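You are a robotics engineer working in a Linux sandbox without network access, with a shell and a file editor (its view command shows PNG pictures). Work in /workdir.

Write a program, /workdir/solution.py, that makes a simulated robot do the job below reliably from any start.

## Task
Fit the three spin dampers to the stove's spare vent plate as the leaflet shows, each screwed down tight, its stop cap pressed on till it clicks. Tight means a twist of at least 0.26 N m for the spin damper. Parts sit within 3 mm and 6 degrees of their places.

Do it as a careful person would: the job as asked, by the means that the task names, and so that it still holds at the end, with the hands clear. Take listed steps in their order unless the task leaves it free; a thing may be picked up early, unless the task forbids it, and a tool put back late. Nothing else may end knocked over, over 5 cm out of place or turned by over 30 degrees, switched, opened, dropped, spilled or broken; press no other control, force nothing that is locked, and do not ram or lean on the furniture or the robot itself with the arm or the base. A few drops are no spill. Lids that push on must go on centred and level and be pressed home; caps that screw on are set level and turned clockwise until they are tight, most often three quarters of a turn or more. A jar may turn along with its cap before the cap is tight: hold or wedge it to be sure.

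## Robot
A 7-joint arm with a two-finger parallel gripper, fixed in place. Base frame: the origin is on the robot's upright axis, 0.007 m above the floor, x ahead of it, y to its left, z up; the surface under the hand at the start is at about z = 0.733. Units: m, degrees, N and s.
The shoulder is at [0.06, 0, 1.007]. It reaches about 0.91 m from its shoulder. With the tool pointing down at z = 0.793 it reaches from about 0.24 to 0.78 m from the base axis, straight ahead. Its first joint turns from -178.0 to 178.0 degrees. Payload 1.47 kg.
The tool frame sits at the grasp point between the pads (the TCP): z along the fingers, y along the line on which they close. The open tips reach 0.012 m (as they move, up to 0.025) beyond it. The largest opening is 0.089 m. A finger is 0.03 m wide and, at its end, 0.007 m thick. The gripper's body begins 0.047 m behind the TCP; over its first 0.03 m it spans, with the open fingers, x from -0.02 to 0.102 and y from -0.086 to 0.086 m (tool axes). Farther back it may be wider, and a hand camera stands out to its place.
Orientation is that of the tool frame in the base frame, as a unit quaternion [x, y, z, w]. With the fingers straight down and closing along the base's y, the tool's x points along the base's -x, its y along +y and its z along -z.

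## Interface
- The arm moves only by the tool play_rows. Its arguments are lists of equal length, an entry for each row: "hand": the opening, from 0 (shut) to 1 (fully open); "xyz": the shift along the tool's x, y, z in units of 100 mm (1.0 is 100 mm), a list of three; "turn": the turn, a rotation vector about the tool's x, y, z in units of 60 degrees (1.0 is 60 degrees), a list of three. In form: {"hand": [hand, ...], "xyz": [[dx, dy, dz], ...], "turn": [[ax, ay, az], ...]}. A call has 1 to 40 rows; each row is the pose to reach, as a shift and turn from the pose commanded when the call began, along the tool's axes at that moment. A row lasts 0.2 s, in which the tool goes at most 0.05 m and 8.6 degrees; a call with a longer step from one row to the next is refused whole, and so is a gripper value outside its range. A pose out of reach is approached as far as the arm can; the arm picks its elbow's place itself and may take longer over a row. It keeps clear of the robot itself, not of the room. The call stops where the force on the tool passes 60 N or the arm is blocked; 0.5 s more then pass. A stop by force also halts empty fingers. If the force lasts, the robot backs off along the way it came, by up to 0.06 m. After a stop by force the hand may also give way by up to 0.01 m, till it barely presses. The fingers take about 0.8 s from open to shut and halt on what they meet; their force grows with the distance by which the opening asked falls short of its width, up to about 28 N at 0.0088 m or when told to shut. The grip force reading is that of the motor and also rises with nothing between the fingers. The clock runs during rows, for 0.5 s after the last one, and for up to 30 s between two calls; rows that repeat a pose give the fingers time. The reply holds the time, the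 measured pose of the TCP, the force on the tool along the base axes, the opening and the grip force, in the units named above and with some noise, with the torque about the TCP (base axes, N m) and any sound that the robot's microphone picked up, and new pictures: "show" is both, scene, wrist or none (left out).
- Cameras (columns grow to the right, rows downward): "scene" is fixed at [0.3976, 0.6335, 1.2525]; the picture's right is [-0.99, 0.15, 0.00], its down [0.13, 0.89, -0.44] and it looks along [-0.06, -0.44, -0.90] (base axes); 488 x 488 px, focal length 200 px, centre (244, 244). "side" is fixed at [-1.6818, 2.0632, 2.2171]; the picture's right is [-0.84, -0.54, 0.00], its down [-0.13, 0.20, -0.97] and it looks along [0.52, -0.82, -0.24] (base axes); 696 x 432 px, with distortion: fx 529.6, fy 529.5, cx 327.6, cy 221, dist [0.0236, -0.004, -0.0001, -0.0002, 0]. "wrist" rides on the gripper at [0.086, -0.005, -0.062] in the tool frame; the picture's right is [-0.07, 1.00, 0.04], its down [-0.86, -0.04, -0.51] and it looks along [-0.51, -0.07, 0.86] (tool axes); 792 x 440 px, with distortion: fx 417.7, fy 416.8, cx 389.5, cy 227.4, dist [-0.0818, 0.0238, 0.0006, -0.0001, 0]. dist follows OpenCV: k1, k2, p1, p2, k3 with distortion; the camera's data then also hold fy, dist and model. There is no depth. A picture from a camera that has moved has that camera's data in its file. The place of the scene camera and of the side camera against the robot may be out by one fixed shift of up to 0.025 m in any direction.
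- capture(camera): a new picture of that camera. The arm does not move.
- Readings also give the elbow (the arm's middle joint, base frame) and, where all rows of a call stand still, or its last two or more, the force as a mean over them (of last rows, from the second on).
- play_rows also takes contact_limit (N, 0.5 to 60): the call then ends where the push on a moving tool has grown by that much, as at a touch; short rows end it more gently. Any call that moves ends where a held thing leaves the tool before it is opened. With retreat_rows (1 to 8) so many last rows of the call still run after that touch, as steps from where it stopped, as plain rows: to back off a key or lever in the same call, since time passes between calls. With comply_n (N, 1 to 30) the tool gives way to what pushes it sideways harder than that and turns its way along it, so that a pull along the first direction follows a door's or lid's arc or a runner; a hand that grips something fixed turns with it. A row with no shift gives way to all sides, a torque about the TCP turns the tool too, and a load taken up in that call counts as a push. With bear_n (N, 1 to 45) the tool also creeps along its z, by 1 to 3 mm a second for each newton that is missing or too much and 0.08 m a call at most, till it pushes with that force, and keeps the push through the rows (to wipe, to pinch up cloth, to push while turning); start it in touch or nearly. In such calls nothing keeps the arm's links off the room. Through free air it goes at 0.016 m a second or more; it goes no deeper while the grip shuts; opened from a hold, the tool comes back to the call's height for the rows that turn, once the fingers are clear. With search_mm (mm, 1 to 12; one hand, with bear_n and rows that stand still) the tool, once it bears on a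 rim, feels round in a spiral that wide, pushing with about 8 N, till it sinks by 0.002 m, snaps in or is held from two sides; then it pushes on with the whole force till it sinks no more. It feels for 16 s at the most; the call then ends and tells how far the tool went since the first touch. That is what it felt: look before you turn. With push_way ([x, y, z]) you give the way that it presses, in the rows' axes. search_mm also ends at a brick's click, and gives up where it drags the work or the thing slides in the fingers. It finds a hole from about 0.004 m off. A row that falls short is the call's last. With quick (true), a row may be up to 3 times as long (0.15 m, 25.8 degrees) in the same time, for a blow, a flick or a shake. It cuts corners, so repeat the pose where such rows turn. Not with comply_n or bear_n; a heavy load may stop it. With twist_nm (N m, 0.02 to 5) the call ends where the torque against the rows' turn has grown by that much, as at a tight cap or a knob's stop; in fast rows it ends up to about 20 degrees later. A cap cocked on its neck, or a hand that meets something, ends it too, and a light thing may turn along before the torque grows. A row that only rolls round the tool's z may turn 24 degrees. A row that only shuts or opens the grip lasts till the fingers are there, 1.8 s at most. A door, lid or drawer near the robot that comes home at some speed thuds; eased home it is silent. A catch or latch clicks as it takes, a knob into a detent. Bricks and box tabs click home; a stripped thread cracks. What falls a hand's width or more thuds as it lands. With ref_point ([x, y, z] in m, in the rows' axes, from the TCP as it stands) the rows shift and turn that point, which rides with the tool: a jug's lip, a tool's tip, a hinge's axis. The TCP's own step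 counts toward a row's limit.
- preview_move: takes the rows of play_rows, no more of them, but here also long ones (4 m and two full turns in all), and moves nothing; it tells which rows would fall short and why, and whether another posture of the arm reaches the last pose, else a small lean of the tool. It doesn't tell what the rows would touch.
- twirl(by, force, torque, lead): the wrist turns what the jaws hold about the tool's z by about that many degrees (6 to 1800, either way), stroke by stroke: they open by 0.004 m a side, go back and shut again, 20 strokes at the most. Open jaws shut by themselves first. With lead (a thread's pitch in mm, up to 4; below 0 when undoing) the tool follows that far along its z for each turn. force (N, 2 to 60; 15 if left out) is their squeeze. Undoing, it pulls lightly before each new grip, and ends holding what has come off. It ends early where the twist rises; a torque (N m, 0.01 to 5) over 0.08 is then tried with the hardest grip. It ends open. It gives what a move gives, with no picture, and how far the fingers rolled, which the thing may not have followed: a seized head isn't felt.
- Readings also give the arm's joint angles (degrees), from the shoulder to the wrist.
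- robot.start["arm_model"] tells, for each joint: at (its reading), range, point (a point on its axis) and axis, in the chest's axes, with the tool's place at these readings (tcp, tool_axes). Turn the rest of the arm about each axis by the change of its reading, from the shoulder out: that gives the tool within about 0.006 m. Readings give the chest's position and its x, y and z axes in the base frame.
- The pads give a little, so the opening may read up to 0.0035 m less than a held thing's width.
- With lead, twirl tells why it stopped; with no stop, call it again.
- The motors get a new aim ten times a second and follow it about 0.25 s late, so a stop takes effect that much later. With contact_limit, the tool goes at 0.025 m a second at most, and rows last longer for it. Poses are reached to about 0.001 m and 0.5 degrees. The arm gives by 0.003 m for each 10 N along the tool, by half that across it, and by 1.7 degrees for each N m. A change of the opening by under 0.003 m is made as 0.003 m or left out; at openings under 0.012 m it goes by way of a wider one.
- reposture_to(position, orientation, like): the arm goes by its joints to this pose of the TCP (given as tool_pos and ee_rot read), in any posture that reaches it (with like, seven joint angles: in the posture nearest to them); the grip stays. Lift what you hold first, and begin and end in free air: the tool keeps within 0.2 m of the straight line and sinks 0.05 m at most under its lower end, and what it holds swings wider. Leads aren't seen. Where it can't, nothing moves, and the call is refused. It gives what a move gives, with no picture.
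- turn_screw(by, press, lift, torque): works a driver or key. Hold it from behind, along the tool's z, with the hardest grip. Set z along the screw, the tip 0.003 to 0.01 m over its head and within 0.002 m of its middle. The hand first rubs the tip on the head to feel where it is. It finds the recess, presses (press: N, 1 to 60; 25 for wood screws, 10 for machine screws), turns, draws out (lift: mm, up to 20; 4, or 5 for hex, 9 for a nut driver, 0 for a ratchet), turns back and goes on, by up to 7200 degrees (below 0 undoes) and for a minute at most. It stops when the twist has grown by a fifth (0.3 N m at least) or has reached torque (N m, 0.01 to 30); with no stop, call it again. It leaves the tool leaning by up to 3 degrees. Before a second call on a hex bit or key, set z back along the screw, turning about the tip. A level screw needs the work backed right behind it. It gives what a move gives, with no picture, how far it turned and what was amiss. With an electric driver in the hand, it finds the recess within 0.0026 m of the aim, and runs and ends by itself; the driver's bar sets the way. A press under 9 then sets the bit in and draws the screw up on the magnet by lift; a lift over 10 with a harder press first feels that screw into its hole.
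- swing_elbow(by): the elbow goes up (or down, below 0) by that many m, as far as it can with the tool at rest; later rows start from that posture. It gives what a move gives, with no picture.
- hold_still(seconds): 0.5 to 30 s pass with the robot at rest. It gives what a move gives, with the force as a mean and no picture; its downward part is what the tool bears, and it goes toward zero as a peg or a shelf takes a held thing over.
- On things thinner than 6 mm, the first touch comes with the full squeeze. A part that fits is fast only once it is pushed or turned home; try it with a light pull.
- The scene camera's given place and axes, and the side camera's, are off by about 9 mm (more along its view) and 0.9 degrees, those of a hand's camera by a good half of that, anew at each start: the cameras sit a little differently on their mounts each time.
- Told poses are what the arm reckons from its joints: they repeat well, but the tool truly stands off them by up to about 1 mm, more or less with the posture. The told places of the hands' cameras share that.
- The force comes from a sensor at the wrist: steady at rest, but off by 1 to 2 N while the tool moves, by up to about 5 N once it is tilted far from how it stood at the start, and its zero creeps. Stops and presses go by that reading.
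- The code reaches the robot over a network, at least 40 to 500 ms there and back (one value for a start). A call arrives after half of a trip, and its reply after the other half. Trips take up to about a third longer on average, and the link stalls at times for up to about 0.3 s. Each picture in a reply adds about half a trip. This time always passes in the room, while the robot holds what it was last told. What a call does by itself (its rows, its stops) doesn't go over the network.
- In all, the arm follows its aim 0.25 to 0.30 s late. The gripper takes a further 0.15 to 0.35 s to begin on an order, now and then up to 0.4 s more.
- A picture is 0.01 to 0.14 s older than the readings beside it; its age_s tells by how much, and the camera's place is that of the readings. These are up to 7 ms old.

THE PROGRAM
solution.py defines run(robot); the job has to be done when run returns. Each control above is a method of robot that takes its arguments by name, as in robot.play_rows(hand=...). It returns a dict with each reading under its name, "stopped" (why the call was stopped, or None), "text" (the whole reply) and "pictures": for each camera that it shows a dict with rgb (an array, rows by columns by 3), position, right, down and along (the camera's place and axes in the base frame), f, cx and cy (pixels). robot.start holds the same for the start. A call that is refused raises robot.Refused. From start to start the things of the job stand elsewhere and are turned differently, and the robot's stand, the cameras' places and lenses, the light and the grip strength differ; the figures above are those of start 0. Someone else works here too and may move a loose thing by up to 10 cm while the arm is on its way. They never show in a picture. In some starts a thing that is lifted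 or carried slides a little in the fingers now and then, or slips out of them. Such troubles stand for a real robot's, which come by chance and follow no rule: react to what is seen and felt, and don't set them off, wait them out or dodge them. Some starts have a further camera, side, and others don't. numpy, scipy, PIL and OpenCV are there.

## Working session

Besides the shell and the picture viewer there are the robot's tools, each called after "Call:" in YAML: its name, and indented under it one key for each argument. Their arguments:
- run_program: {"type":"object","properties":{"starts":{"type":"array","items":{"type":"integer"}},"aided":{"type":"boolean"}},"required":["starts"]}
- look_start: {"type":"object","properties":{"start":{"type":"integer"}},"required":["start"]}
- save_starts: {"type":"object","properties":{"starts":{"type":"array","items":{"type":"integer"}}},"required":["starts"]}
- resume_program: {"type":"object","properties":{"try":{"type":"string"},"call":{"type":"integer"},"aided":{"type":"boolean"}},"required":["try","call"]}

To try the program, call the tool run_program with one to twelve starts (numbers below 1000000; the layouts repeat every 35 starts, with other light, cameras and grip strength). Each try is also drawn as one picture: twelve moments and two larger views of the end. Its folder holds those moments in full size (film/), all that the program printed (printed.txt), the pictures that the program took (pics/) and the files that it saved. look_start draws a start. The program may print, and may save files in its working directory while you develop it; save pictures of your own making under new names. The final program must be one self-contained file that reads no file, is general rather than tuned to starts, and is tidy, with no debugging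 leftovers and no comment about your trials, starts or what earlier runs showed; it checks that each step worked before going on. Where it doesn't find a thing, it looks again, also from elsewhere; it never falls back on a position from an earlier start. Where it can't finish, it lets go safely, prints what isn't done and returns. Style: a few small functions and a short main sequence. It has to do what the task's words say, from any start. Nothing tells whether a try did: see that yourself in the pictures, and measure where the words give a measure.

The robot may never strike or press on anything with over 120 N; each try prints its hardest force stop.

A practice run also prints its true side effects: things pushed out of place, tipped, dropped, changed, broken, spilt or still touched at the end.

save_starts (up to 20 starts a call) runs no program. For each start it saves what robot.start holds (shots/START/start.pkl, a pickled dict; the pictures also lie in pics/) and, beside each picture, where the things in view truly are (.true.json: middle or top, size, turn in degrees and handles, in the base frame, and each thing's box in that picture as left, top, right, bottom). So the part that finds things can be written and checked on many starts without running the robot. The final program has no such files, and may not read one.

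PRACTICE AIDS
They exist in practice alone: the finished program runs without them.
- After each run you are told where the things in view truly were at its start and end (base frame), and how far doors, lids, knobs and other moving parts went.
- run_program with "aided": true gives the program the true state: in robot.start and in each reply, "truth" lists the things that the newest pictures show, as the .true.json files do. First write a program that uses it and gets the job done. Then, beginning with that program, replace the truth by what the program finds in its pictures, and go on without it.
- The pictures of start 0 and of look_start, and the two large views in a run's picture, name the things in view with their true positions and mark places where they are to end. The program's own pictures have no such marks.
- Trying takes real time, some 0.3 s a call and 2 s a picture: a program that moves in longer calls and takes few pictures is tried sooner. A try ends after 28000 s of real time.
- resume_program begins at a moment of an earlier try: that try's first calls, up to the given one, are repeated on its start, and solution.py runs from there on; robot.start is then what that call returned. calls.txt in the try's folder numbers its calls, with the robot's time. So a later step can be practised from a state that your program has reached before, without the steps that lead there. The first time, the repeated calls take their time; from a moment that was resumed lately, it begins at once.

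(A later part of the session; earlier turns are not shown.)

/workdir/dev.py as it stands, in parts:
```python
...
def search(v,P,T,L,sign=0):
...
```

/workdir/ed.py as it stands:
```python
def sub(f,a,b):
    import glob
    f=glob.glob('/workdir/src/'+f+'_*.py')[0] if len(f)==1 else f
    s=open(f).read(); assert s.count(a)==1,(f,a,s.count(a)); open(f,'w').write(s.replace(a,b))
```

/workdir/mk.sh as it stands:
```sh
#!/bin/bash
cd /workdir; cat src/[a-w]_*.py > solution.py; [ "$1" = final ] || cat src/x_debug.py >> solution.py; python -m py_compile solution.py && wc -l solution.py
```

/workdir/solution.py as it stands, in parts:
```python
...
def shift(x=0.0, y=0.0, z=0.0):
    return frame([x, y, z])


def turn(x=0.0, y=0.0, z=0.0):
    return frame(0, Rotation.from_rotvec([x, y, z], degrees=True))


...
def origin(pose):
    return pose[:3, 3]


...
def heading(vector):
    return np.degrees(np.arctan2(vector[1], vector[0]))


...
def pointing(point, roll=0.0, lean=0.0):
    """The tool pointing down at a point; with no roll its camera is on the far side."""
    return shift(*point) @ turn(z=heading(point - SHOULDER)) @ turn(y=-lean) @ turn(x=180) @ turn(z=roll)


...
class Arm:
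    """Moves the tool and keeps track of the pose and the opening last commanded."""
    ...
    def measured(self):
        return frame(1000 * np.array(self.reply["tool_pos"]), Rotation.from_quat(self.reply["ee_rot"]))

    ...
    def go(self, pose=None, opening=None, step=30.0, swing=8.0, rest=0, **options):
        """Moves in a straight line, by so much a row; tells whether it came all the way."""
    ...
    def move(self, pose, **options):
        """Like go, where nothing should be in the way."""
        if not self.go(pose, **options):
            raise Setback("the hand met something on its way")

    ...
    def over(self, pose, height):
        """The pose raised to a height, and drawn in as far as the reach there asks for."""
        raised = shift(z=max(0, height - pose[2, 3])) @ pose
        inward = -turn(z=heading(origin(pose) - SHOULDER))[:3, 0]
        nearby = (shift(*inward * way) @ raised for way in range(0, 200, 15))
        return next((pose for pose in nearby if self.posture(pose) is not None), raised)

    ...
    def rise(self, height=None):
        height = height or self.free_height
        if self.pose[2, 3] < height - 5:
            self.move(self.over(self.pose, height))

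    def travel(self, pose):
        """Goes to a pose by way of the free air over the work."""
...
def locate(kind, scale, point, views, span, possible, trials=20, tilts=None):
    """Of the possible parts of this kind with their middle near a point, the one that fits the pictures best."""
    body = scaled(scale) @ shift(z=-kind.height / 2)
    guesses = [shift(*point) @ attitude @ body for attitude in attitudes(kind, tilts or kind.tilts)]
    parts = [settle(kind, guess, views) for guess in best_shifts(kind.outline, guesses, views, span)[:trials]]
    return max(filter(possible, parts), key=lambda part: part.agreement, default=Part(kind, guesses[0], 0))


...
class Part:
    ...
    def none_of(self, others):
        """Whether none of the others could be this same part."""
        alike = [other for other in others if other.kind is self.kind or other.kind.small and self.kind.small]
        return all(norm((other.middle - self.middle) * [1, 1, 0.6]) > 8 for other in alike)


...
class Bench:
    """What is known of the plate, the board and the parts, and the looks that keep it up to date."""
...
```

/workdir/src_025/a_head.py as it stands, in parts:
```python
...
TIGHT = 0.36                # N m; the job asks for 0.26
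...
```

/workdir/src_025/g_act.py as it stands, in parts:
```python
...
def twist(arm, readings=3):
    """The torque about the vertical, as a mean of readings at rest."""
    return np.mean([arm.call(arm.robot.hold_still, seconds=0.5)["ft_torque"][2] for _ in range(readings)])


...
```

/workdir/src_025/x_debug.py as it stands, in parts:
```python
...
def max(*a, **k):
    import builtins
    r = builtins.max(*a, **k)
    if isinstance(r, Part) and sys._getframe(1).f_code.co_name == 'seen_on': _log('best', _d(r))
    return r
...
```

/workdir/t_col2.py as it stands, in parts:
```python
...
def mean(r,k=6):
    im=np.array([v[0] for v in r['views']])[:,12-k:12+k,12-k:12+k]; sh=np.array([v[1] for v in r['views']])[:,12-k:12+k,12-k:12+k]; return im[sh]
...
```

```bash
cd /workdir && python lg.py 026 67 795 821 | cut -c1-150; python lg.py 026 66 835 852 | cut -c1-150
```

```text
795 ~ [638.3 277. 919.5] j7 -75 F [0.6 -0.1 -0.1] Tz 0.01 w 24.8
796 ~ repo [638. 277.1 957.9] j7 -110 F [0.3 -0.2 0.2] Tz 0.0 w 24.8
798 ~ repo [638.2 277.4 957.6] j7 0 F [0.6 -0.2 -0.1] Tz 0.01 w 24.8
800 ~ repo [638.4 277. 957.5] j7 110 F [0.4 -0.1 0.4] Tz 0.0 w 24.8
801 <follow_plate 0.449
801 best cap@[638.2 277.2 833.5] t0 q0.76 err[-0.8 0.2 -0.5] tt0
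801 <seen_on cap@[638.2 277.2 833.5] t0 q0.76 err[-0.8 0.2 -0.5] tt0
801 >press_cap 1
802 ~ [638.4 276.9 957.5] j7 110 F [0.4 -0.1 0.3] Tz 0.0 w 0.0
803 ~ repo [638.4 277.7 918.9] j7 1 F [0.3 -0.2 0.5] Tz 0.0 w 0.0
804 ~ [638.2 277.2 877.] j7 1 F [0.6 -0.1 0.4] Tz 0.01 w 0.0
805 ~ {cl: 3} [638.4 277.5 866.5] j7 1 F [0. -0.4 0.7] Tz 0.0 w 0.0 stopped in row 13: FORCE
806 ~ {'bear_n': 8, 'comply_n': 2} [640. 277.7 866.4] j7 1 F [-1.7 -1.1 9.1] Tz 0.0 w 0.0
807 ~ {'bear_n': 14, 'comply_n': 2} [639.9 277.6 866.4] j7 1 F [-1.6 -1.4 13.6] Tz 0.0 w 0.0
808 ~ {'bear_n': 20, 'comply_n': 2} [639.8 277.6 866.3] j7 1 F [-1.8 -1.2 19.2] Tz 0.0 w 0.0
809 ~ {'bear_n': 26, 'comply_n': 2} [639.5 277.5 866.2] j7 1 F [-0.5 -0.9 25.5] Tz 0.0 w 0.0
810 ~ {'bear_n': 32, 'comply_n': 2} [639.5 277.5 866.1] j7 1 F [-1.3 -1. 32.4] Tz 0.0 w 0.0
811 ~ {'bear_n': 38, 'comply_n': 2} [639.2 277.3 865.] j7 1 F [-1.5 -0.6 38.1] Tz 0.02 w 0.0 heard: snap
812 ~ {'bear_n': 2, 'comply_n': 2} [633.2 274.1 865.3] j7 1 F [1.7 -0.8 2.4] Tz 0.01 w 0.0
813 ~ [632.9 273.9 898.8] j7 1 F [0.1 -0.5 -0.1] Tz -0.01 w 0.0
814 ~ [632.9 273.8 898.7] j7 1 F [0.2 -0.5 -0.2] Tz 0.0 w 88.7
814 >seen_on stop cap 1
815 ~ [632.1 273.8 916.6] j7 1 F [0.1 -0.5 -0.5] Tz 0.01 w 88.7
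816 ~ repo [638.3 277.1 957.4] j7 -109 F [0.3 -0.5 0.] Tz 0.0 w 88.7
818 ~ repo [638.1 277.3 957.] j7 0 F [0.6 -0.1 0.7] Tz -0.01 w 88.7
820 ~ repo [638.5 277.4 957.2] j7 110 F [0.1 -0.2 -0.1] Tz -0.01 w 88.7
821 <follow_plate 4.965
821 best cap@[634.2 274.3 832.3] t0 q0.74 err[-0.8 0.3 -0.7] tt0
821 <seen_on cap@[634.2 274.3 832.3] t0 q0.74 err[-0.8 0.3 -0.7] tt0
821 >fit stop cap 2 0
821 >measure stop cap [467.4 215.1 745.3] 16.667
835 ~ repo [507.9 405.5 949.5] j7 0 F [0.4 1. 0.8] Tz -0.01 w 23.5
837 ~ repo [507.6 405.8 949.6] j7 110 F [0.4 1.1 0.8] Tz -0.01 w 23.5
838 <follow_plate 0.316
838 best cap@[507.8 406. 825.2] t1 q0.70 err[-0.2 1. 1.2] tt0
838 <seen_on cap@[507.8 406. 825.2] t1 q0.70 err[-0.2 1. 1.2] tt0
838 >press_cap 1
839 ~ [507.7 405.6 949.5] j7 109 F [0.4 1.2 1.] Tz -0.01 w 0.0
840 ~ repo [508.2 405.7 914.2] j7 1 F [0.5 1.1 0.9] Tz -0.02 w 0.0
841 ~ [507.1 405.5 868.4] j7 1 F [0.3 1. 0.8] Tz -0.01 w 0.0
842 ~ {cl: 3} [507.6 405.8 857.3] j7 1 F [0.4 1. 1.5] Tz -0.01 w 0.0 stopped in row 15: FORCE
843 ~ {'bear_n': 8, 'comply_n': 2} [507.7 405.7 857.2] j7 1 F [0.1 1. 6.8] Tz -0.01 w 0.0
844 ~ {'bear_n': 14, 'comply_n': 2} [507.8 405.7 857.1] j7 1 F [-1.6 -0.3 14.6] Tz -0.01 w 0.0
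845 ~ {'bear_n': 20, 'comply_n': 2} [507.6 405.6 857.] j7 1 F [-1.4 0.1 20.6] Tz 0.0 w 0.0
846 ~ {'bear_n': 26, 'comply_n': 2} [507.4 405.6 856.9] j7 1 F [-1.2 -0.5 26.3] Tz -0.01 w 0.0
847 ~ {'bear_n': 32, 'comply_n': 2} [507.4 405.6 856.8] j7 1 F [-1.3 -0.7 32.5] Tz -0.01 w 0.0
848 ~ {'bear_n': 38, 'comply_n': 2} [506.9 405. 855.9] j7 1 F [-0.1 0.5 37.5] Tz -0.01 w 0.0 heard: snap
849 ~ {'bear_n': 2, 'comply_n': 2} [501.1 399.5 856.3] j7 1 F [0.5 1.4 1.5] Tz -0.01 w 0.0
850 ~ [501.7 399.9 891.2] j7 1 F [0.5 1.2 1.] Tz -0.01 w 0.0
851 ~ [501.7 399.8 890.9] j7 1 F [0.3 1.4 0.8] Tz -0.01 w 88.9
851 >seen_on stop cap 1
852 ~ [501.5 399.6 913.] j7 1 F [0.5 1.3 0.6] Tz -0.01 w 88.9
```

```bash
cd /workdir && python - <<'E'
import glob,re
for p in sorted(glob.glob('runs/019_*')+glob.glob('runs/02[236]_*')):
    on=False;sl=[];T=[];last=0
    for l in open(p+'/log.txt'):
        if '>fit stop cap' in l: on=True
        if on and '<follow_plate' in l and float(l.split()[-1])>1.5: sl.append(l.split()[-1][:3])
        if '<twist' in l: last=l.split()[-1][:4]
        if '<tighten' in l: T.append(last)
    print(p[5:],*T,'slides',*sl)
E
grep -n "<tighten" runs/026_start66/log.txt; sed -n '425,436p' runs/026_start66/calls.txt | cut -c1-120
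```

```text
019_start1 0.81 0.70 0.56 slides
019_start12 0.36 0.81 0.37 slides
019_start33 0.77 0.41 0.73 slides
019_start5 0.37 0.43 0.84 slides
019_start8 0.42 0.42 0.40 slides
019_start9 0.53 0.50 0.47 slides
022_start35 0.87 0.40 0.47 slides
022_start38 0.45 0.44 0.45 slides
022_start42 0.37 0.45 0.43 slides
022_start51 0.53 0.72 0.36 slides
022_start52 0.39 0.38 0.36 slides
022_start53 0.54 0.83 0.49 slides
022_start55 0.60 0.75 0.56 slides
022_start57 0.42 0.53 0.47 slides
023_start10 0.81 0.56 0.75 slides
023_start11 0.44 0.43 0.43 slides
023_start13 0.42 0.54 0.74 slides
023_start14 0.51 0.63 0.58 slides
023_start19 0.75 0.72 0.72 slides
023_start21 0.64 0.56 slides
023_start4 0.40 0.40 0.43 slides
023_start6 0.41 0.42 0.36 slides
026_start58 0.81 0.82 0.80 slides
026_start60 0.40 0.59 0.49 slides
026_start62 0.81 0.85 0.76 slides
026_start63 0.52 0.58 0.79 slides
026_start64 0.69 0.84 0.80 slides
026_start65 0.36 0.82 0.91 slides
026_start66 0.43 0.43 0.45 slides
026_start67 0.45 0.43 0.46 slides
026_start69 0.54 0.75 0.51 slides
501: 435  988   <tighten 0.440
671: 596 1415   <tighten 0.447
816: 736 1793   <tighten 0.457
425 977.5 s play_rows
426 978.5 s play_rows
427 979.5 s play_rows
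428 980.6 s play_rows
429 981.6 s play_rows
430 982.6 s play_rows
431 983.8 s play_rows
432 984.8 s play_rows
433 986.1 s hold_still
434 987.4 s hold_still
435 988.6 s hold_still
436 990.1 s play_rows
```

```bash
cd /workdir && python - <<'E'
import glob,re
for p in sorted(glob.glob('runs/02[236]_*')):
    on=False;sl=[];T=[];last=0;F=[]
    for l in open(p+'/log.txt'):
        if re.search(r'>fit +stop cap',l): on=True
        if on and '<follow_plate' in l and float(l.split()[-1])>1.5: sl.append(l.split()[-1][:3])
        if '<twist' in l: last=l.split()[-1][:4]
        if '<tighten' in l: T.append(last)
        if 'snap' in l: F+=re.findall(r"bear_n': (\d+)",l)
    print(p[5:],*T,'F',*F,'slides',*sl)
E
cat > /tmp/exp.py <<'E'

def run(robot):
    arm = Arm.__new__(Arm); arm.robot, arm.reply = robot, robot.start
    arm.pose, arm.opening, arm.clicks = arm.measured, 0, 0
    def T():
        r = robot.capture(camera='wrist')
        return [(t['name'][:9], t['yaw'], t['centre']) for t in r['truth'] if t['name'] in ('vent plate',) or t['name'] == 'spin damper' and t['centre'][2] > .775]
    print('%.1f' % heading(arm.measured[:3, 0]), T())
    o = []
    for i in range(12):
        arm.go(arm.pose @ turn(z=0.8)); o.append(arm.reply['ft_torque'][2])
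    print(o, '%.1f' % heading(arm.measured[:3, 0]), T(), arm.reply['gripper_force'])
    o = []
    arm.go(arm.pose @ shift(z=5), step=1)
    for i in range(8):
        arm.go(arm.pose @ turn(z=0.8)); o.append((arm.reply['ft_torque'][2], arm.reply['wrist_force'][2]))
    print(o, '%.1f' % heading(arm.measured[:3, 0]), T())
E
./mk.sh final; cat /tmp/exp.py >> solution.py
```

```text
022_start35 0.87 0.40 0.47 F 14 14 20 slides
022_start38 0.45 0.44 0.45 F 14 14 14 slides
022_start42 0.37 0.45 0.43 F 32 38 32 slides 1.5 2.2
022_start51 0.53 0.72 0.36 F 8 14 14 slides
022_start52 0.39 0.38 0.36 F 8 14 14 slides 1.8
022_start53 0.54 0.83 0.49 F 8 8 8 slides
022_start55 0.60 0.75 0.56 F 32 26 32 slides
022_start57 0.42 0.53 0.47 F 38 32 38 slides 2.0
023_start10 0.81 0.56 0.75 F 38 38 38 slides
023_start11 0.44 0.43 0.43 F 8 8 7 slides 1.6
023_start13 0.42 0.54 0.74 F 20 20 26 slides
023_start14 0.51 0.63 0.58 F 38 45 45 slides
023_start19 0.75 0.72 0.72 F 38 32 38 slides
023_start21 0.64 0.56 F 14 slides 1.6
023_start4 0.40 0.40 0.43 F 26 38 38 slides 1.7 1.8
023_start6 0.41 0.42 0.36 F 45 20 32 slides
026_start58 0.81 0.82 0.80 F 32 32 32 slides
026_start60 0.40 0.59 0.49 F 32 20 26 slides
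026_start62 0.81 0.85 0.76 F 38 38 32 slides 1.5
026_start63 0.52 0.58 0.79 F 26 26 32 slides
026_start64 0.69 0.84 0.80 F 32 20 32 slides
026_start65 0.36 0.82 0.91 F 14 7 8 slides
026_start66 0.43 0.43 0.45 F 26 38 32 slides 2.2 4.7 3.7
026_start67 0.45 0.43 0.46 F 32 38 38 slides 3.3 4.9 4.6
026_start69 0.54 0.75 0.51 F 32 20 20 slides
1452 solution.py
```

Call:
resume_program:
  try: "026_start66"
  call: 435
  aided: true

```text
start 66: the program ran to its end; ended at 1012 s after 24 calls; force stops 0; side effects: dp bell1 is still touched; picture: runs/027_start66/film.png
truly, at the start (base frame, m): vent plate middle [0.443, 0.48, 0.783], turned -49.0 degrees; spark screen middle [0.549, 0.166, 0.748], turned -95.0 degrees; brass collar middle [0.241, 0.482, 0.747], turned -170.0 degrees; spark screen middle [0.61, 0.328, 0.748], turned -50.0 degrees; brass collar middle [0.305, 0.465, 0.747], turned -165.0 degrees; spark screen middle [0.66, 0.221, 0.748], turned 17.0 degrees; brass collar middle [0.261, 0.409, 0.736], turned -44.0 degrees; spin damper middle [0.198, 0.561, 0.758], turned -142.0 degrees; stop cap middle [0.377, 0.354, 0.751], turned 20.0 degrees; spin damper middle [0.257, 0.658, 0.758], turned -73.0 degrees; stop cap middle [0.357, 0.441, 0.751], turned -176.0 degrees; spin damper middle [0.214, 0.764, 0.758], turned 151.0 degrees; stop cap middle [0.29, 0.355, 0.739], turned -109.0 degrees; damper parts board middle [0.397, 0.459, 0.737], turned -46.0 degrees
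truly, at the end (base frame, m): vent plate middle [0.424, 0.467, 0.783], turned -63.0 degrees; spark screen middle [0.424, 0.467, 0.772], turned -3.0 degrees; spark screen middle [0.38, 0.555, 0.772], turned -123.0 degrees; spark screen middle [0.468, 0.379, 0.772], turned 70.0 degrees; brass collar middle [0.424, 0.467, 0.782], turned 27.0 degrees; spin damper middle [0.198, 0.561, 0.758], turned -142.0 degrees; stop cap middle [0.377, 0.354, 0.751], turned 20.0 degrees; spin damper middle [0.38, 0.555, 0.789], turned 140.0 degrees; stop cap middle [0.357, 0.44, 0.751], turned -176.0 degrees; spin damper middle [0.215, 0.765, 0.758], turned 151.0 degrees; stop cap middle [0.29, 0.355, 0.739], turned -109.0 degrees; damper parts board middle [0.397, 0.459, 0.737], turned -46.0 degrees; damper leaflet middle [0.665, 0.609, 0.864], turned -47.0 degrees; brown mailer middle [0.42, 0.43, 0.463], turned -63.0 degrees; brown mailer front wall middle [0.351, 0.395, 0.463], turned to 0.0 degrees (shut 90.0, open 0.0)
truly, parts that move: brown mailer right front ear turns from 90 (shut) to 0 (open) degrees: -0 at the start, -0 to -0 on the way, -0 at the end; brown mailer front wall turns from 90 (shut) to 0 (open) degrees: 0 at the start, 0 to 0 on the way, 0 at the end
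154.7 [('vent plat', -49.0, [0.443, 0.48, 0.783]), ('spin damp', 154.0, [0.378, 0.554, 0.789])]
[0.68, 0.66, 0.63, 0.65, 0.37, 0.56, 0.37, 0.5, 0.53, 0.56, 0.66, 0.47] 144.8 [('vent plat', -59.0, [0.43, 0.47, 0.783]), ('spin damp', 144.0, [0.379, 0.554, 0.789])] 27.9
[(0.56, 8.0), (0.72, 7.4), (0.65, 7.5), (0.79, 6.8), (0.66, 7.6), (0.62, 7.0), (0.62, 7.2), (0.59, 7.0)] 139.0 [('vent plat', -63.0, [0.424, 0.467, 0.783]), ('spin damp', 140.0, [0.38, 0.555, 0.789])]
```

```bash
cd /workdir
cat > /tmp/exp.py <<'E'

def run(robot):
    arm = Arm.__new__(Arm); arm.robot, arm.reply = robot, robot.start
    arm.pose, arm.opening, arm.clicks = arm.measured, 0, 0
    def T():
        r = robot.capture(camera='wrist')
        return [(t['name'][:9], t['yaw'], t['centre']) for t in r['truth'] if t['name'] in ('vent plate',)]
    print(np.round(origin(arm.measured), 1), T())
    for f in (32, 26, 20, 14, 8, 2):
        arm.go(rest=10, bear_n=f, comply_n=2); print(f, np.round(origin(arm.measured), 1), arm.reply['wrist_force'])
    arm.move(shift(z=35) @ arm.pose, step=5)
    print(np.round(origin(arm.measured), 1), T())
E
./mk.sh final; cat /tmp/exp.py >> solution.py
```

```text
1452 solution.py
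```

Call:
resume_program:
  try: "026_start67"
  call: 811
  aided: true

```text
start 67: the simulator could not run this start; take another
```

Call:
resume_program:
  try: "026_start66"
  call: 848
  aided: true

```text
start 66: the program ran to its end; ended at 2057 s after 9 calls; force stops 0; side effects: none; picture: runs/029_start66/film.png
truly, at the start (base frame, m): vent plate middle [0.443, 0.48, 0.783], turned -49.0 degrees; spark screen middle [0.549, 0.166, 0.748], turned -95.0 degrees; brass collar middle [0.241, 0.482, 0.747], turned -170.0 degrees; spark screen middle [0.61, 0.328, 0.748], turned -50.0 degrees; brass collar middle [0.305, 0.465, 0.747], turned -165.0 degrees; spark screen middle [0.66, 0.221, 0.748], turned 17.0 degrees; brass collar middle [0.261, 0.409, 0.736], turned -44.0 degrees; spin damper middle [0.198, 0.561, 0.758], turned -142.0 degrees; stop cap middle [0.377, 0.354, 0.751], turned 20.0 degrees; spin damper middle [0.257, 0.658, 0.758], turned -73.0 degrees; stop cap middle [0.357, 0.441, 0.751], turned -176.0 degrees; spin damper middle [0.214, 0.764, 0.758], turned 151.0 degrees; stop cap middle [0.29, 0.355, 0.739], turned -109.0 degrees; damper parts board middle [0.397, 0.459, 0.737], turned -46.0 degrees
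truly, at the end (base frame, m): vent plate middle [0.443, 0.479, 0.783], turned -49.0 degrees; spark screen middle [0.444, 0.479, 0.772], turned 11.0 degrees; spark screen middle [0.378, 0.553, 0.772], turned -108.0 degrees; spark screen middle [0.508, 0.405, 0.772], turned 84.0 degrees; spin damper middle [0.508, 0.405, 0.789], turned -163.0 degrees; stop cap middle [0.508, 0.405, 0.823], turned 94.0 degrees; spin damper middle [0.378, 0.553, 0.789], turned 154.0 degrees; spin damper middle [0.443, 0.479, 0.789], turned 116.0 degrees; stop cap middle [0.29, 0.355, 0.739], turned -109.0 degrees; damper parts board middle [0.397, 0.459, 0.737], turned -46.0 degrees; damper leaflet middle [0.665, 0.609, 0.864], turned -47.0 degrees; brown mailer middle [0.42, 0.43, 0.463], turned -63.0 degrees
truly, parts that move: brown mailer right front ear turns from 90 (shut) to 0 (open) degrees: -0 at the start, -0 to -0 on the way, -0 at the end; brown mailer front wall turns from 90 (shut) to 0 (open) degrees: 0 at the start, 0 to 0 on the way, 0 at the end
[507.  405.3 856. ] [('vent plat', -49.0, [0.443, 0.479, 0.783])]
32 [507.  405.4 856.1] [0.9, 0.9, 32.0]
26 [507.1 405.3 856.1] [1.0, 2.5, 26.3]
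20 [507.1 405.4 856.2] [2.4, 2.1, 19.2]
14 [507.2 405.5 856.2] [1.1, 2.7, 14.8]
8 [507.2 405.4 856.3] [1.3, 2.5, 7.4]
2 [504.9 403.5 856.3] [0.7, 1.7, 1.4]
[505.2 403.4 891.5] [('vent plat', -49.0, [0.443, 0.479, 0.783])]
```

```bash
cd /workdir && python - <<'E'
from ed import sub
sub('g','''    arm.go(rest=12, bear_n=2, comply_n=2)
''','''    for force in (32, 26, 20, 14, 8, 4, 2):
        if arm.reply["wrist_force"][2] > force:
            arm.go(rest=10, bear_n=force, comply_n=2)
''')
sub('g','''harder and harder, till it clicks."""''','''harder and harder till it clicks, and eases off again."""''')
sub('g','''    """Turns on in small steps till the twist jumps at the thread's end; gives that twist, or None."""
    felt = []
    while len(felt) < 15 or len(felt) < 90 and np.mean(felt[-10:]) > 0.07:
        arm.go(arm.pose @ turn(z=0.8))
        felt.append(arm.reply["ft_torque"][2] - slack)
        at_end = felt[-1] > np.median(felt[-8:]) + 0.08 or min(felt[-15:]) > TIGHT
        if at_end and felt[-1] > TIGHT and (held := twist(arm) - slack) > TIGHT:
            return held
    return None
''','''    """Turns on in small steps till the twist jumps at the thread's end or stays high; gives it, or None.

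    The hand bears down meanwhile, so that the plate does not turn along.
    """
    arm.go(arm.pose @ shift(z=4), step=1)
    felt = []
    while len(felt) < 15 or len(felt) < 60 and np.mean(felt[-10:]) > 0.07:
        arm.go(arm.pose @ turn(z=0.8))
        felt.append(arm.reply["ft_torque"][2] - slack)
        stays_high = sum(value > TIGHT for value in felt) > 20
        enough = TIGHT if stays_high else max(TIGHT, np.median(felt[-8:]) + 0.08)
        if felt[-1] > enough and (held := twist(arm) - slack) > enough:
            return held
    return None
''')
E
./mk.sh
```

```text
1536 solution.py
```

Call:
run_program:
  starts: [101,102,43,47]
  aided: true

```text
start 101: the program ran to its end; ended at 2046 s after 896 calls; force stops 0; side effects: none; picture: runs/030_start101/film.png
truly, at the start (base frame, m): vent plate middle [0.443, 0.48, 0.783], turned -49.0 degrees; spark screen middle [0.549, 0.166, 0.748], turned -95.0 degrees; brass collar middle [0.241, 0.482, 0.747], turned -170.0 degrees; spark screen middle [0.61, 0.328, 0.748], turned -50.0 degrees; brass collar middle [0.305, 0.465, 0.747], turned -165.0 degrees; spark screen middle [0.66, 0.221, 0.748], turned 17.0 degrees; brass collar middle [0.261, 0.409, 0.736], turned -44.0 degrees; spin damper middle [0.198, 0.561, 0.758], turned -142.0 degrees; stop cap middle [0.377, 0.354, 0.751], turned 20.0 degrees; spin damper middle [0.257, 0.658, 0.758], turned -73.0 degrees; stop cap middle [0.357, 0.441, 0.751], turned -176.0 degrees; spin damper middle [0.214, 0.765, 0.758], turned 151.0 degrees; stop cap middle [0.29, 0.355, 0.739], turned -109.0 degrees; damper parts board middle [0.397, 0.459, 0.737], turned -46.0 degrees
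truly, at the end (base frame, m): vent plate middle [0.445, 0.482, 0.783], turned -49.0 degrees; spin damper middle [0.51, 0.408, 0.789], turned -164.0 degrees; spin damper middle [0.381, 0.557, 0.789], turned 154.0 degrees; stop cap middle [0.381, 0.557, 0.823], turned 90.0 degrees; spin damper middle [0.445, 0.482, 0.789], turned 116.0 degrees; stop cap middle [0.445, 0.482, 0.823], turned 14.0 degrees; damper parts board middle [0.398, 0.459, 0.737], turned -46.0 degrees; damper leaflet middle [0.665, 0.609, 0.864], turned -47.0 degrees
Done: damper 1 is tight at 0.49 N m and its cap has clicked on.
Done: damper 2 is tight at 0.55 N m and its cap has clicked on.
Done: damper 3 is tight at 0.54 N m and its cap has clicked on.
fitted 12 []

start 102: the program ran to its end; ended at 1978 s after 859 calls; force stops 0; side effects: none; picture: runs/030_start102/film.png
truly, at the start (base frame, m): vent plate middle [0.576, 0.358, 0.791], turned -51.0 degrees; spark screen middle [0.628, 0.078, 0.754], turned -41.0 degrees; brass collar middle [0.541, 0.13, 0.742], turned -56.0 degrees; spark screen middle [0.746, 0.166, 0.754], turned -36.0 degrees; brass collar middle [0.425, 0.343, 0.754], turned 39.0 degrees; spark screen middle [0.716, -0.004, 0.754], turned 111.0 degrees; brass collar middle [0.505, 0.301, 0.754], turned -119.0 degrees; spin damper middle [0.31, 0.491, 0.765], turned -8.0 degrees; stop cap middle [0.519, 0.215, 0.757], turned -128.0 degrees; spin damper middle [0.415, 0.589, 0.765], turned 142.0 degrees; stop cap middle [0.492, 0.251, 0.757], turned -45.0 degrees; spin damper middle [0.273, 0.615, 0.761], turned 39.0 degrees; stop cap middle [0.468, 0.215, 0.746], turned 17.0 degrees; damper parts board middle [0.556, 0.334, 0.743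], turned -51.0 degrees
truly, at the end (base frame, m): vent plate middle [0.577, 0.356, 0.791], turned -53.0 degrees; spark screen middle [0.641, 0.274, 0.78], turned 127.0 degrees; spark screen middle [0.515, 0.438, 0.78], turned -46.0 degrees; spark screen middle [0.578, 0.356, 0.78], turned 65.0 degrees; spin damper middle [0.577, 0.356, 0.797], turned 129.0 degrees; stop cap middle [0.64, 0.274, 0.833], turned 24.0 degrees; spin damper middle [0.515, 0.438, 0.797], turned -132.0 degrees; stop cap middle [0.577, 0.356, 0.833], turned -116.0 degrees; spin damper middle [0.64, 0.274, 0.797], turned 0.0 degrees; stop cap middle [0.515, 0.438, 0.833], turned -32.0 degrees; damper parts board middle [0.558, 0.334, 0.743], turned -51.0 degrees; damper leaflet middle [0.754, 0.497, 0.87], turned -45.0 degrees
truly, parts that move: brown mailer left outer wall turns from 90 (shut) to 0 (open) degrees: -0 at the start, -0 to -0 on the way, -0 at the end; brown mailer left front ear turns from 90 (shut) to 0 (open) degrees: -0 at the start, -0 to -0 on the way, -0 at the end; brown mailer left inner wall turns from 90 (shut) to 0 (open) degrees: -0 at the start, -0 to -0 on the way, -0 at the end; brown mailer front wall turns from 90 (shut) to 0 (open) degrees: 0 at the start, 0 to 0 on the way, 0 at the end; brown mailer back wall turns from 90 (shut) to 0 (open) degrees: -0 at the start, -0 to -0 on the way, -0 at the end; brown mailer left lid wing turns from 90 (shut) to 0 (open) degrees: 0 at the start, 0 to 0 on the way, 0 at the end; brown mailer lid turns from 90 (shut) to 0 (open) degrees: -0 at the start, -0 to -0 on the way, -0 at the end
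Done: damper 1 is tight at 0.68 N m and its cap has clicked on.
Done: damper 2 is tight at 0.67 N m and its cap has clicked on.
Done: damper 3 is tight at 0.51 N m and its cap has clicked on.
fitted 12 []

start 43: the program ran to its end; ended at 2038 s after 944 calls; force stops 0; side effects: none; picture: runs/030_start43/film.png
truly, at the start (base frame, m): vent plate middle [0.472, 0.477, 0.796], turned -49.0 degrees; spark screen middle [0.563, 0.121, 0.76], turned -173.0 degrees; brass collar middle [0.226, 0.509, 0.751], turned -51.0 degrees; spark screen middle [0.481, 0.204, 0.757], turned 180.0 degrees; brass collar middle [0.355, 0.452, 0.76], turned -178.0 degrees; spark screen middle [0.651, 0.182, 0.76], turned -165.0 degrees; brass collar middle [0.41, 0.325, 0.76], turned -150.0 degrees; spin damper middle [0.146, 0.641, 0.771], turned -140.0 degrees; stop cap middle [0.323, 0.427, 0.763], turned -106.0 degrees; spin damper middle [0.338, 0.65, 0.771], turned 115.0 degrees; stop cap middle [0.391, 0.346, 0.763], turned 158.0 degrees; spin damper middle [0.185, 0.762, 0.766], turned -34.0 degrees; stop cap middle [0.404, 0.248, 0.751], turned -37.0 degrees; damper parts board middle [0.427, 0.456, 0.749], turned -50.0 degrees
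truly, at the end (base frame, m): vent plate middle [0.473, 0.479, 0.796], turned -49.0 degrees; spark screen middle [0.472, 0.479, 0.785], turned 2.0 degrees; spark screen middle [0.537, 0.403, 0.785], turned -88.0 degrees; spark screen middle [0.408, 0.554, 0.785], turned -180.0 degrees; spin damper middle [0.537, 0.403, 0.802], turned -105.0 degrees; stop cap middle [0.408, 0.554, 0.837], turned -103.0 degrees; spin damper middle [0.408, 0.554, 0.802], turned -57.0 degrees; stop cap middle [0.537, 0.403, 0.836], turned -121.0 degrees; spin damper middle [0.473, 0.479, 0.802], turned -5.0 degrees; stop cap middle [0.473, 0.479, 0.836], turned 52.0 degrees; damper parts board middle [0.427, 0.456, 0.749], turned -50.0 degrees; damper leaflet middle [0.568, 0.741, 0.876], turned -45.0 degrees
truly, parts that move: brown mailer front wall turns from 90 (shut) to 0 (open) degrees: 0 at the start, 0 to 0 on the way, 0 at the end; brown mailer right outer wall turns from 90 (shut) to 0 (open) degrees: -0 at the start, -0 to -0 on the way, -0 at the end; brown mailer right inner wall turns from 90 (shut) to 0 (open) degrees: 0 at the start, 0 to 0 on the way, 0 at the end; brown mailer left outer wall turns from 90 (shut) to 0 (open) degrees: -0 at the start, -0 to -0 on the way, -0 at the end; brown mailer left inner wall turns from 90 (shut) to 0 (open) degrees: 0 at the start, 0 to 0 on the way, 0 at the end; brown mailer left front ear turns from 90 (shut) to 0 (open) degrees: -0 at the start, -0 to -0 on the way, -0 at the end
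Done: damper 1 is tight at 0.52 N m and its cap has clicked on.
Done: damper 2 is tight at 0.53 N m and its cap has clicked on.
Done: damper 3 is tight at 0.67 N m and its cap has clicked on.
fitted 12 []

start 47: the program ran to its end; ended at 2107 s after 902 calls; force stops 0; side effects: none; picture: runs/030_start47/film.png
truly, at the start (base frame, m): vent plate middle [0.407, 0.425, 0.803], turned -59.0 degrees; spark screen middle [0.486, 0.186, 0.765], turned 176.0 degrees; brass collar middle [0.219, 0.481, 0.765], turned -145.0 degrees; spark screen middle [0.562, 0.231, 0.765], turned 19.0 degrees; brass collar middle [0.28, 0.344, 0.753], turned 141.0 degrees; spark screen middle [0.642, 0.136, 0.765], turned 33.0 degrees; brass collar middle [0.248, 0.385, 0.753], turned -72.0 degrees; spin damper middle [0.129, 0.523, 0.773], turned -178.0 degrees; stop cap middle [0.354, 0.25, 0.757], turned 164.0 degrees; spin damper middle [0.248, 0.578, 0.776], turned 150.0 degrees; stop cap middle [0.314, 0.36, 0.768], turned -20.0 degrees; spin damper middle [0.102, 0.669, 0.774], turned 127.0 degrees; stop cap middle [0.384, 0.153, 0.756], turned -56.0 degrees; damper parts board middle [0.396, 0.391, 0.754], turned -52.0 degrees
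truly, at the end (base frame, m): vent plate middle [0.41, 0.425, 0.803], turned -59.0 degrees; spark screen middle [0.464, 0.334, 0.792], turned -133.0 degrees; spark screen middle [0.355, 0.516, 0.792], turned -28.0 degrees; spark screen middle [0.41, 0.425, 0.792], turned -46.0 degrees; spin damper middle [0.41, 0.425, 0.81], turned -175.0 degrees; spin damper middle [0.355, 0.517, 0.81], turned 104.0 degrees; stop cap middle [0.355, 0.517, 0.847], turned -110.0 degrees; spin damper middle [0.465, 0.334, 0.81], turned -127.0 degrees; stop cap middle [0.41, 0.425, 0.847], turned 52.0 degrees; damper parts board middle [0.397, 0.391, 0.754], turned -52.0 degrees; damper leaflet middle [0.545, 0.665, 0.881], turned -42.0 degrees
truly, parts that move: brown mailer left front ear turns from 90 (shut) to 0 (open) degrees: -0 at the start, -0 to -0 on the way, -0 at the end; brown mailer left outer wall turns from 90 (shut) to 0 (open) degrees: -0 at the start, -0 to -0 on the way, -0 at the end; brown mailer left inner wall turns from 90 (shut) to 0 (open) degrees: -0 at the start, -0 to -0 on the way, -0 at the end; brown mailer front wall turns from 90 (shut) to 0 (open) degrees: 0 at the start, 0 to 0 on the way, 0 at the end; brown mailer back wall turns from 90 (shut) to 0 (open) degrees: -0 at the start, -0 to -0 on the way, -0 at the end; brown mailer left lid wing turns from 90 (shut) to 0 (open) degrees: 0 at the start, 0 to 0 on the way, 0 at the end
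Done: damper 1 is tight at 0.46 N m and its cap has clicked on.
Done: damper 2 is tight at 0.38 N m and its cap has clicked on.
Done: damper 3 is tight at 0.47 N m and its cap has clicked on.
fitted 12 []
```

```bash
cd /workdir; python lg.py 030; cat > t_prof.py <<'E'
import re,sys,glob
for p in sorted(glob.glob(f'runs/{sys.argv[1]}_*')):
    L=open(p+'/log.txt').read().split('\n'); on=False; sl=[]
    for l in L:
        if '>tighten' in l: on=True; o=[]; F=[]
        elif on and ('<tighten' in l or 'w 6' in l or 'w 7' in l): on=False; print(p[9:],'F',F[0],F[len(F)//2],F[-1],':',' '.join(o),'=>',l.split()[-1])
        elif on and 'Tz' in l: o.append('%d'%round(100*float(l.split('Tz')[1].split()[0]))); F.append(l.split('] Tz')[0].split()[-1])
        elif on and '<twist' in l: o.append('['+l.split()[-1]+']')
        if '<follow_plate' in l and float(l.split()[-1])>1.2: sl.append(l.split()[0]+':'+l.split()[-1][:3])
    print('  slides',*sl)
E
python t_prof.py 030
```

```text
start43 205 bear; 227 lean35; 601 lean25; 806 bear; 851 bear; 880 lean85; 921 bear 
start47 171 bear; 747 bear; 832 lean80 
start101 562 lean15; 761 bear; 815 bear; 867 bear 
start102 56 bear; 93 bear; 210 bear; 212 search; 290 bear; 741 bear; 786 bear; 788 search 
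start101 F 6.2 5.7 5.6 : 1 14 15 15 16 17 19 20 20 21 22 23 24 24 26 26 27 28 29 30 31 30 30 30 30 31 31 34 51 [0.507] => 0.490
start101 F 5.7 5.7 4.9 : 2 18 18 19 20 21 23 23 23 25 25 26 27 27 28 29 29 29 29 29 29 29 55 [0.567] => 0.553
start101 F 5.7 5.6 4.8 : 2 14 15 15 16 17 18 18 20 20 21 22 24 24 25 25 27 27 28 29 28 29 29 29 29 29 29 57 [0.560] => 0.542
  slides 412:1.5
start102 F 5.8 6.2 6.1 : 1 13 14 15 15 17 18 19 19 21 22 23 25 24 26 27 28 29 29 31 32 33 34 34 34 34 35 34 34 34 72 [0.683] => 0.682
start102 F 3.9 3.6 3.9 : 0 19 21 22 24 24 25 26 27 28 29 30 31 31 31 31 33 32 31 32 32 67 [0.680] => 0.670
start102 F 3.5 3.8 2.5 : 1 11 14 14 15 16 16 18 18 19 20 21 22 22 24 25 26 25 26 27 29 30 31 31 31 31 31 31 31 32 52 [0.517] => 0.507
  slides 222:5.0 417:1.2 707:1.3 784:1.3
start43 F 6.3 5.1 5. : 1 20 22 23 24 24 26 27 28 29 30 30 31 31 31 31 32 31 31 31 53 [0.540] => 0.520
start43 F 6.7 6.3 6.1 : 3 18 19 20 21 22 23 24 25 25 27 27 28 29 29 30 32 33 33 32 33 32 32 33 33 56 [0.550] => 0.528
start43 F 6.1 5.2 5.5 : 1 16 18 19 20 20 21 22 23 23 25 26 26 28 29 30 30 30 33 33 32 32 32 32 32 32 67 [0.690] => 0.675
  slides 772:1.2 849:1.2
start47 F 6.3 5.6 4.7 : 0 10 10 11 11 12 13 14 14 15 16 17 18 18 19 19 22 21 21 21 23 22 22 22 20 22 22 31 47 [0.457] => 0.462
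start47 F 7.4 6.6 6.5 : -1 10 10 11 12 11 13 13 14 14 16 16 17 17 18 16 17 16 16 16 16 30 37 [0.367] => 0.378
start47 F 6.8 6.6 5.5 : -6 12 13 14 14 13 16 16 15 17 17 17 17 17 18 18 15 18 22 32 46 [0.453] => 0.473
  slides 419:1.2 713:1.2
```

```bash
cd /workdir && python - <<'E'
from ed import sub
sub('g','''    bench = Bench(Arm(robot))
    if not persist''','''    arm = Arm(robot)
    bench = Bench(arm)
    if not persist''')
sub('g','''        bench.arm.rise(bench.arm.free_height + 80)
''','''        arm.travel(arm.over(pointing(origin(bench.plate)), arm.free_height + 80))
''')
sub('b','''    def rise(self, height=None):
        height = height or self.free_height
        if self.pose''','''    def rise(self, height):
        if self.pose''')
E
grep -n "rise(" src/[a-w]_*.py; ./mk.sh final; python - <<'E'
import ast,re,collections
src=open('/workdir/solution.py').read(); tree=ast.parse(src)
words=collections.Counter(re.findall(r'[A-Za-z_]\w*',src))
defs=[n.name for n in ast.walk(tree) if isinstance(n,(ast.FunctionDef,ast.ClassDef))]+[a.asname or a.name for n in ast.walk(tree) if isinstance(n,(ast.Import,ast.ImportFrom)) for a in n.names]
loads=collections.Counter([n.id for n in ast.walk(tree) if isinstance(n,ast.Name) and isinstance(n.ctx,ast.Load)]+[n.attr for n in ast.walk(tree) if isinstance(n,ast.Attribute) and isinstance(n.ctx,ast.Load)])
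print('unused defs',[d for d in defs if not loads[d] and not d.startswith('__')])
print('unused globals',[t.id for n in tree.body if isinstance(n,ast.Assign) for t in n.targets if isinstance(t,ast.Name) and not loads[t.id]])
print('unused attrs',{n.attr for n in ast.walk(tree) if isinstance(n,ast.Attribute) and isinstance(n.ctx,ast.Store) and not loads[n.attr]})
for f in ast.walk(tree):
    if isinstance(f,ast.FunctionDef):
        L={n.id for n in ast.walk(f) if isinstance(n,ast.Name) and isinstance(n.ctx,ast.Load)}
        S={n.id for n in ast.walk(f) if isinstance(n,ast.Name) and isinstance(n.ctx,ast.Store)}|{a.arg for a in f.args.args}
        u=S-L-{'_','self'}
        if u: print(f.name,'unused',u)
print('longest funcs',sorted([(f.end_lineno-f.lineno+1,f.name) for f in ast.walk(tree) if isinstance(f,ast.FunctionDef)])[-6:])
print('max line',max(map(len,src.split('\n'))))
print([w for w in ('truth','open','pickle','debug','TODO','trial','start0','aided') if words[w]])
E
tail -32 solution.py
```

```text
src/b_arm.py:119:    def rise(self, height):
src/b_arm.py:128:        self.rise(self.above(self.pose, pose)[2, 3])
1459 solution.py
unused defs ['run']
unused globals []
unused attrs set()
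vents_outline unused {'eye'}
longest funcs [(18, 'pinches'), (19, 'choose_grip'), (20, 'press_cap'), (21, 'thread_on'), (22, 'refine'), (36, 'screw_down')]
max line 118
['open', 'trial']
    with suppress(Setback):
        arm.go(opening=max(arm.width + 9, 28) if arm.opening == 0 else None)
        arm.go(arm.above(arm.pose), step=15)
        arm.go(opening=WIDEST)


def persist(bench, step, what):
    """Tries a step till it works; otherwise says what is not done. Tells whether it worked."""
    for attempt in range(ATTEMPTS):
        try:
            step(attempt)
            return True
        except Setback as setback:
            reason = setback
            recover(bench)
    print(f"Not done: {what}, because {reason}.")
    return False


def run(robot):
    arm = Arm(robot)
    bench = Bench(arm)
    if not persist(bench, lambda attempt: bench.set_up(), "the whole job"):
        return
    studs = range(len(STUDS))
    for kind in KINDS:
        what = f"one stud's {kind.name} and all that goes over it"
        studs = [stud for stud in studs if persist(bench, partial(fit, bench, kind, stud), what)]
    with suppress(Setback):
        arm.travel(arm.over(pointing(origin(bench.plate)), arm.free_height + 80))
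    for stud in studs:
        print(f"Done: damper {stud + 1} is tight at {bench.twists[stud]:.2f} N m and its cap has clicked on.")
```

```bash
cd /workdir && sed -i 's/\btrials\b/shortlist/g; s/\btrial\b/guess/g' src/[a-w]_*.py && grep -n "shortlist\|misfit(guess\|place(guess)\|guess / doubts" src/[a-w]_*.py | cut -c1-170; python - <<'E'
from ed import sub
sub('e','''                part = locate(kind, self.scale, middle, views, 10, lambda part: part.none_of(self.mistaken), shortlist=5)
''','''                part = locate(kind, self.scale, middle, views, 10, lambda part: part.none_of(self.mistaken),
                              shortlist=5)
''')
E
./mk.sh final; cp -r src src_031; cp solution.py final_031.py
```

```text
src/d_fit.py:143:        def misfit(guess):
src/d_fit.py:144:            pose = place(guess)
src/d_fit.py:146:                                   for view, points, pixels, normals in pairs] + [guess / doubts])
src/d_fit.py:234:def locate(kind, scale, point, views, span, possible, shortlist=20, tilts=None):
src/d_fit.py:238:    parts = [settle(kind, guess, views) for guess in best_shifts(kind.outline, guesses, views, span)[:shortlist]]
src/e_bench.py:274:                part = locate(kind, self.scale, middle, views, 10, lambda part: part.none_of(self.mistaken), shortlist=5)
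1460 solution.py
```

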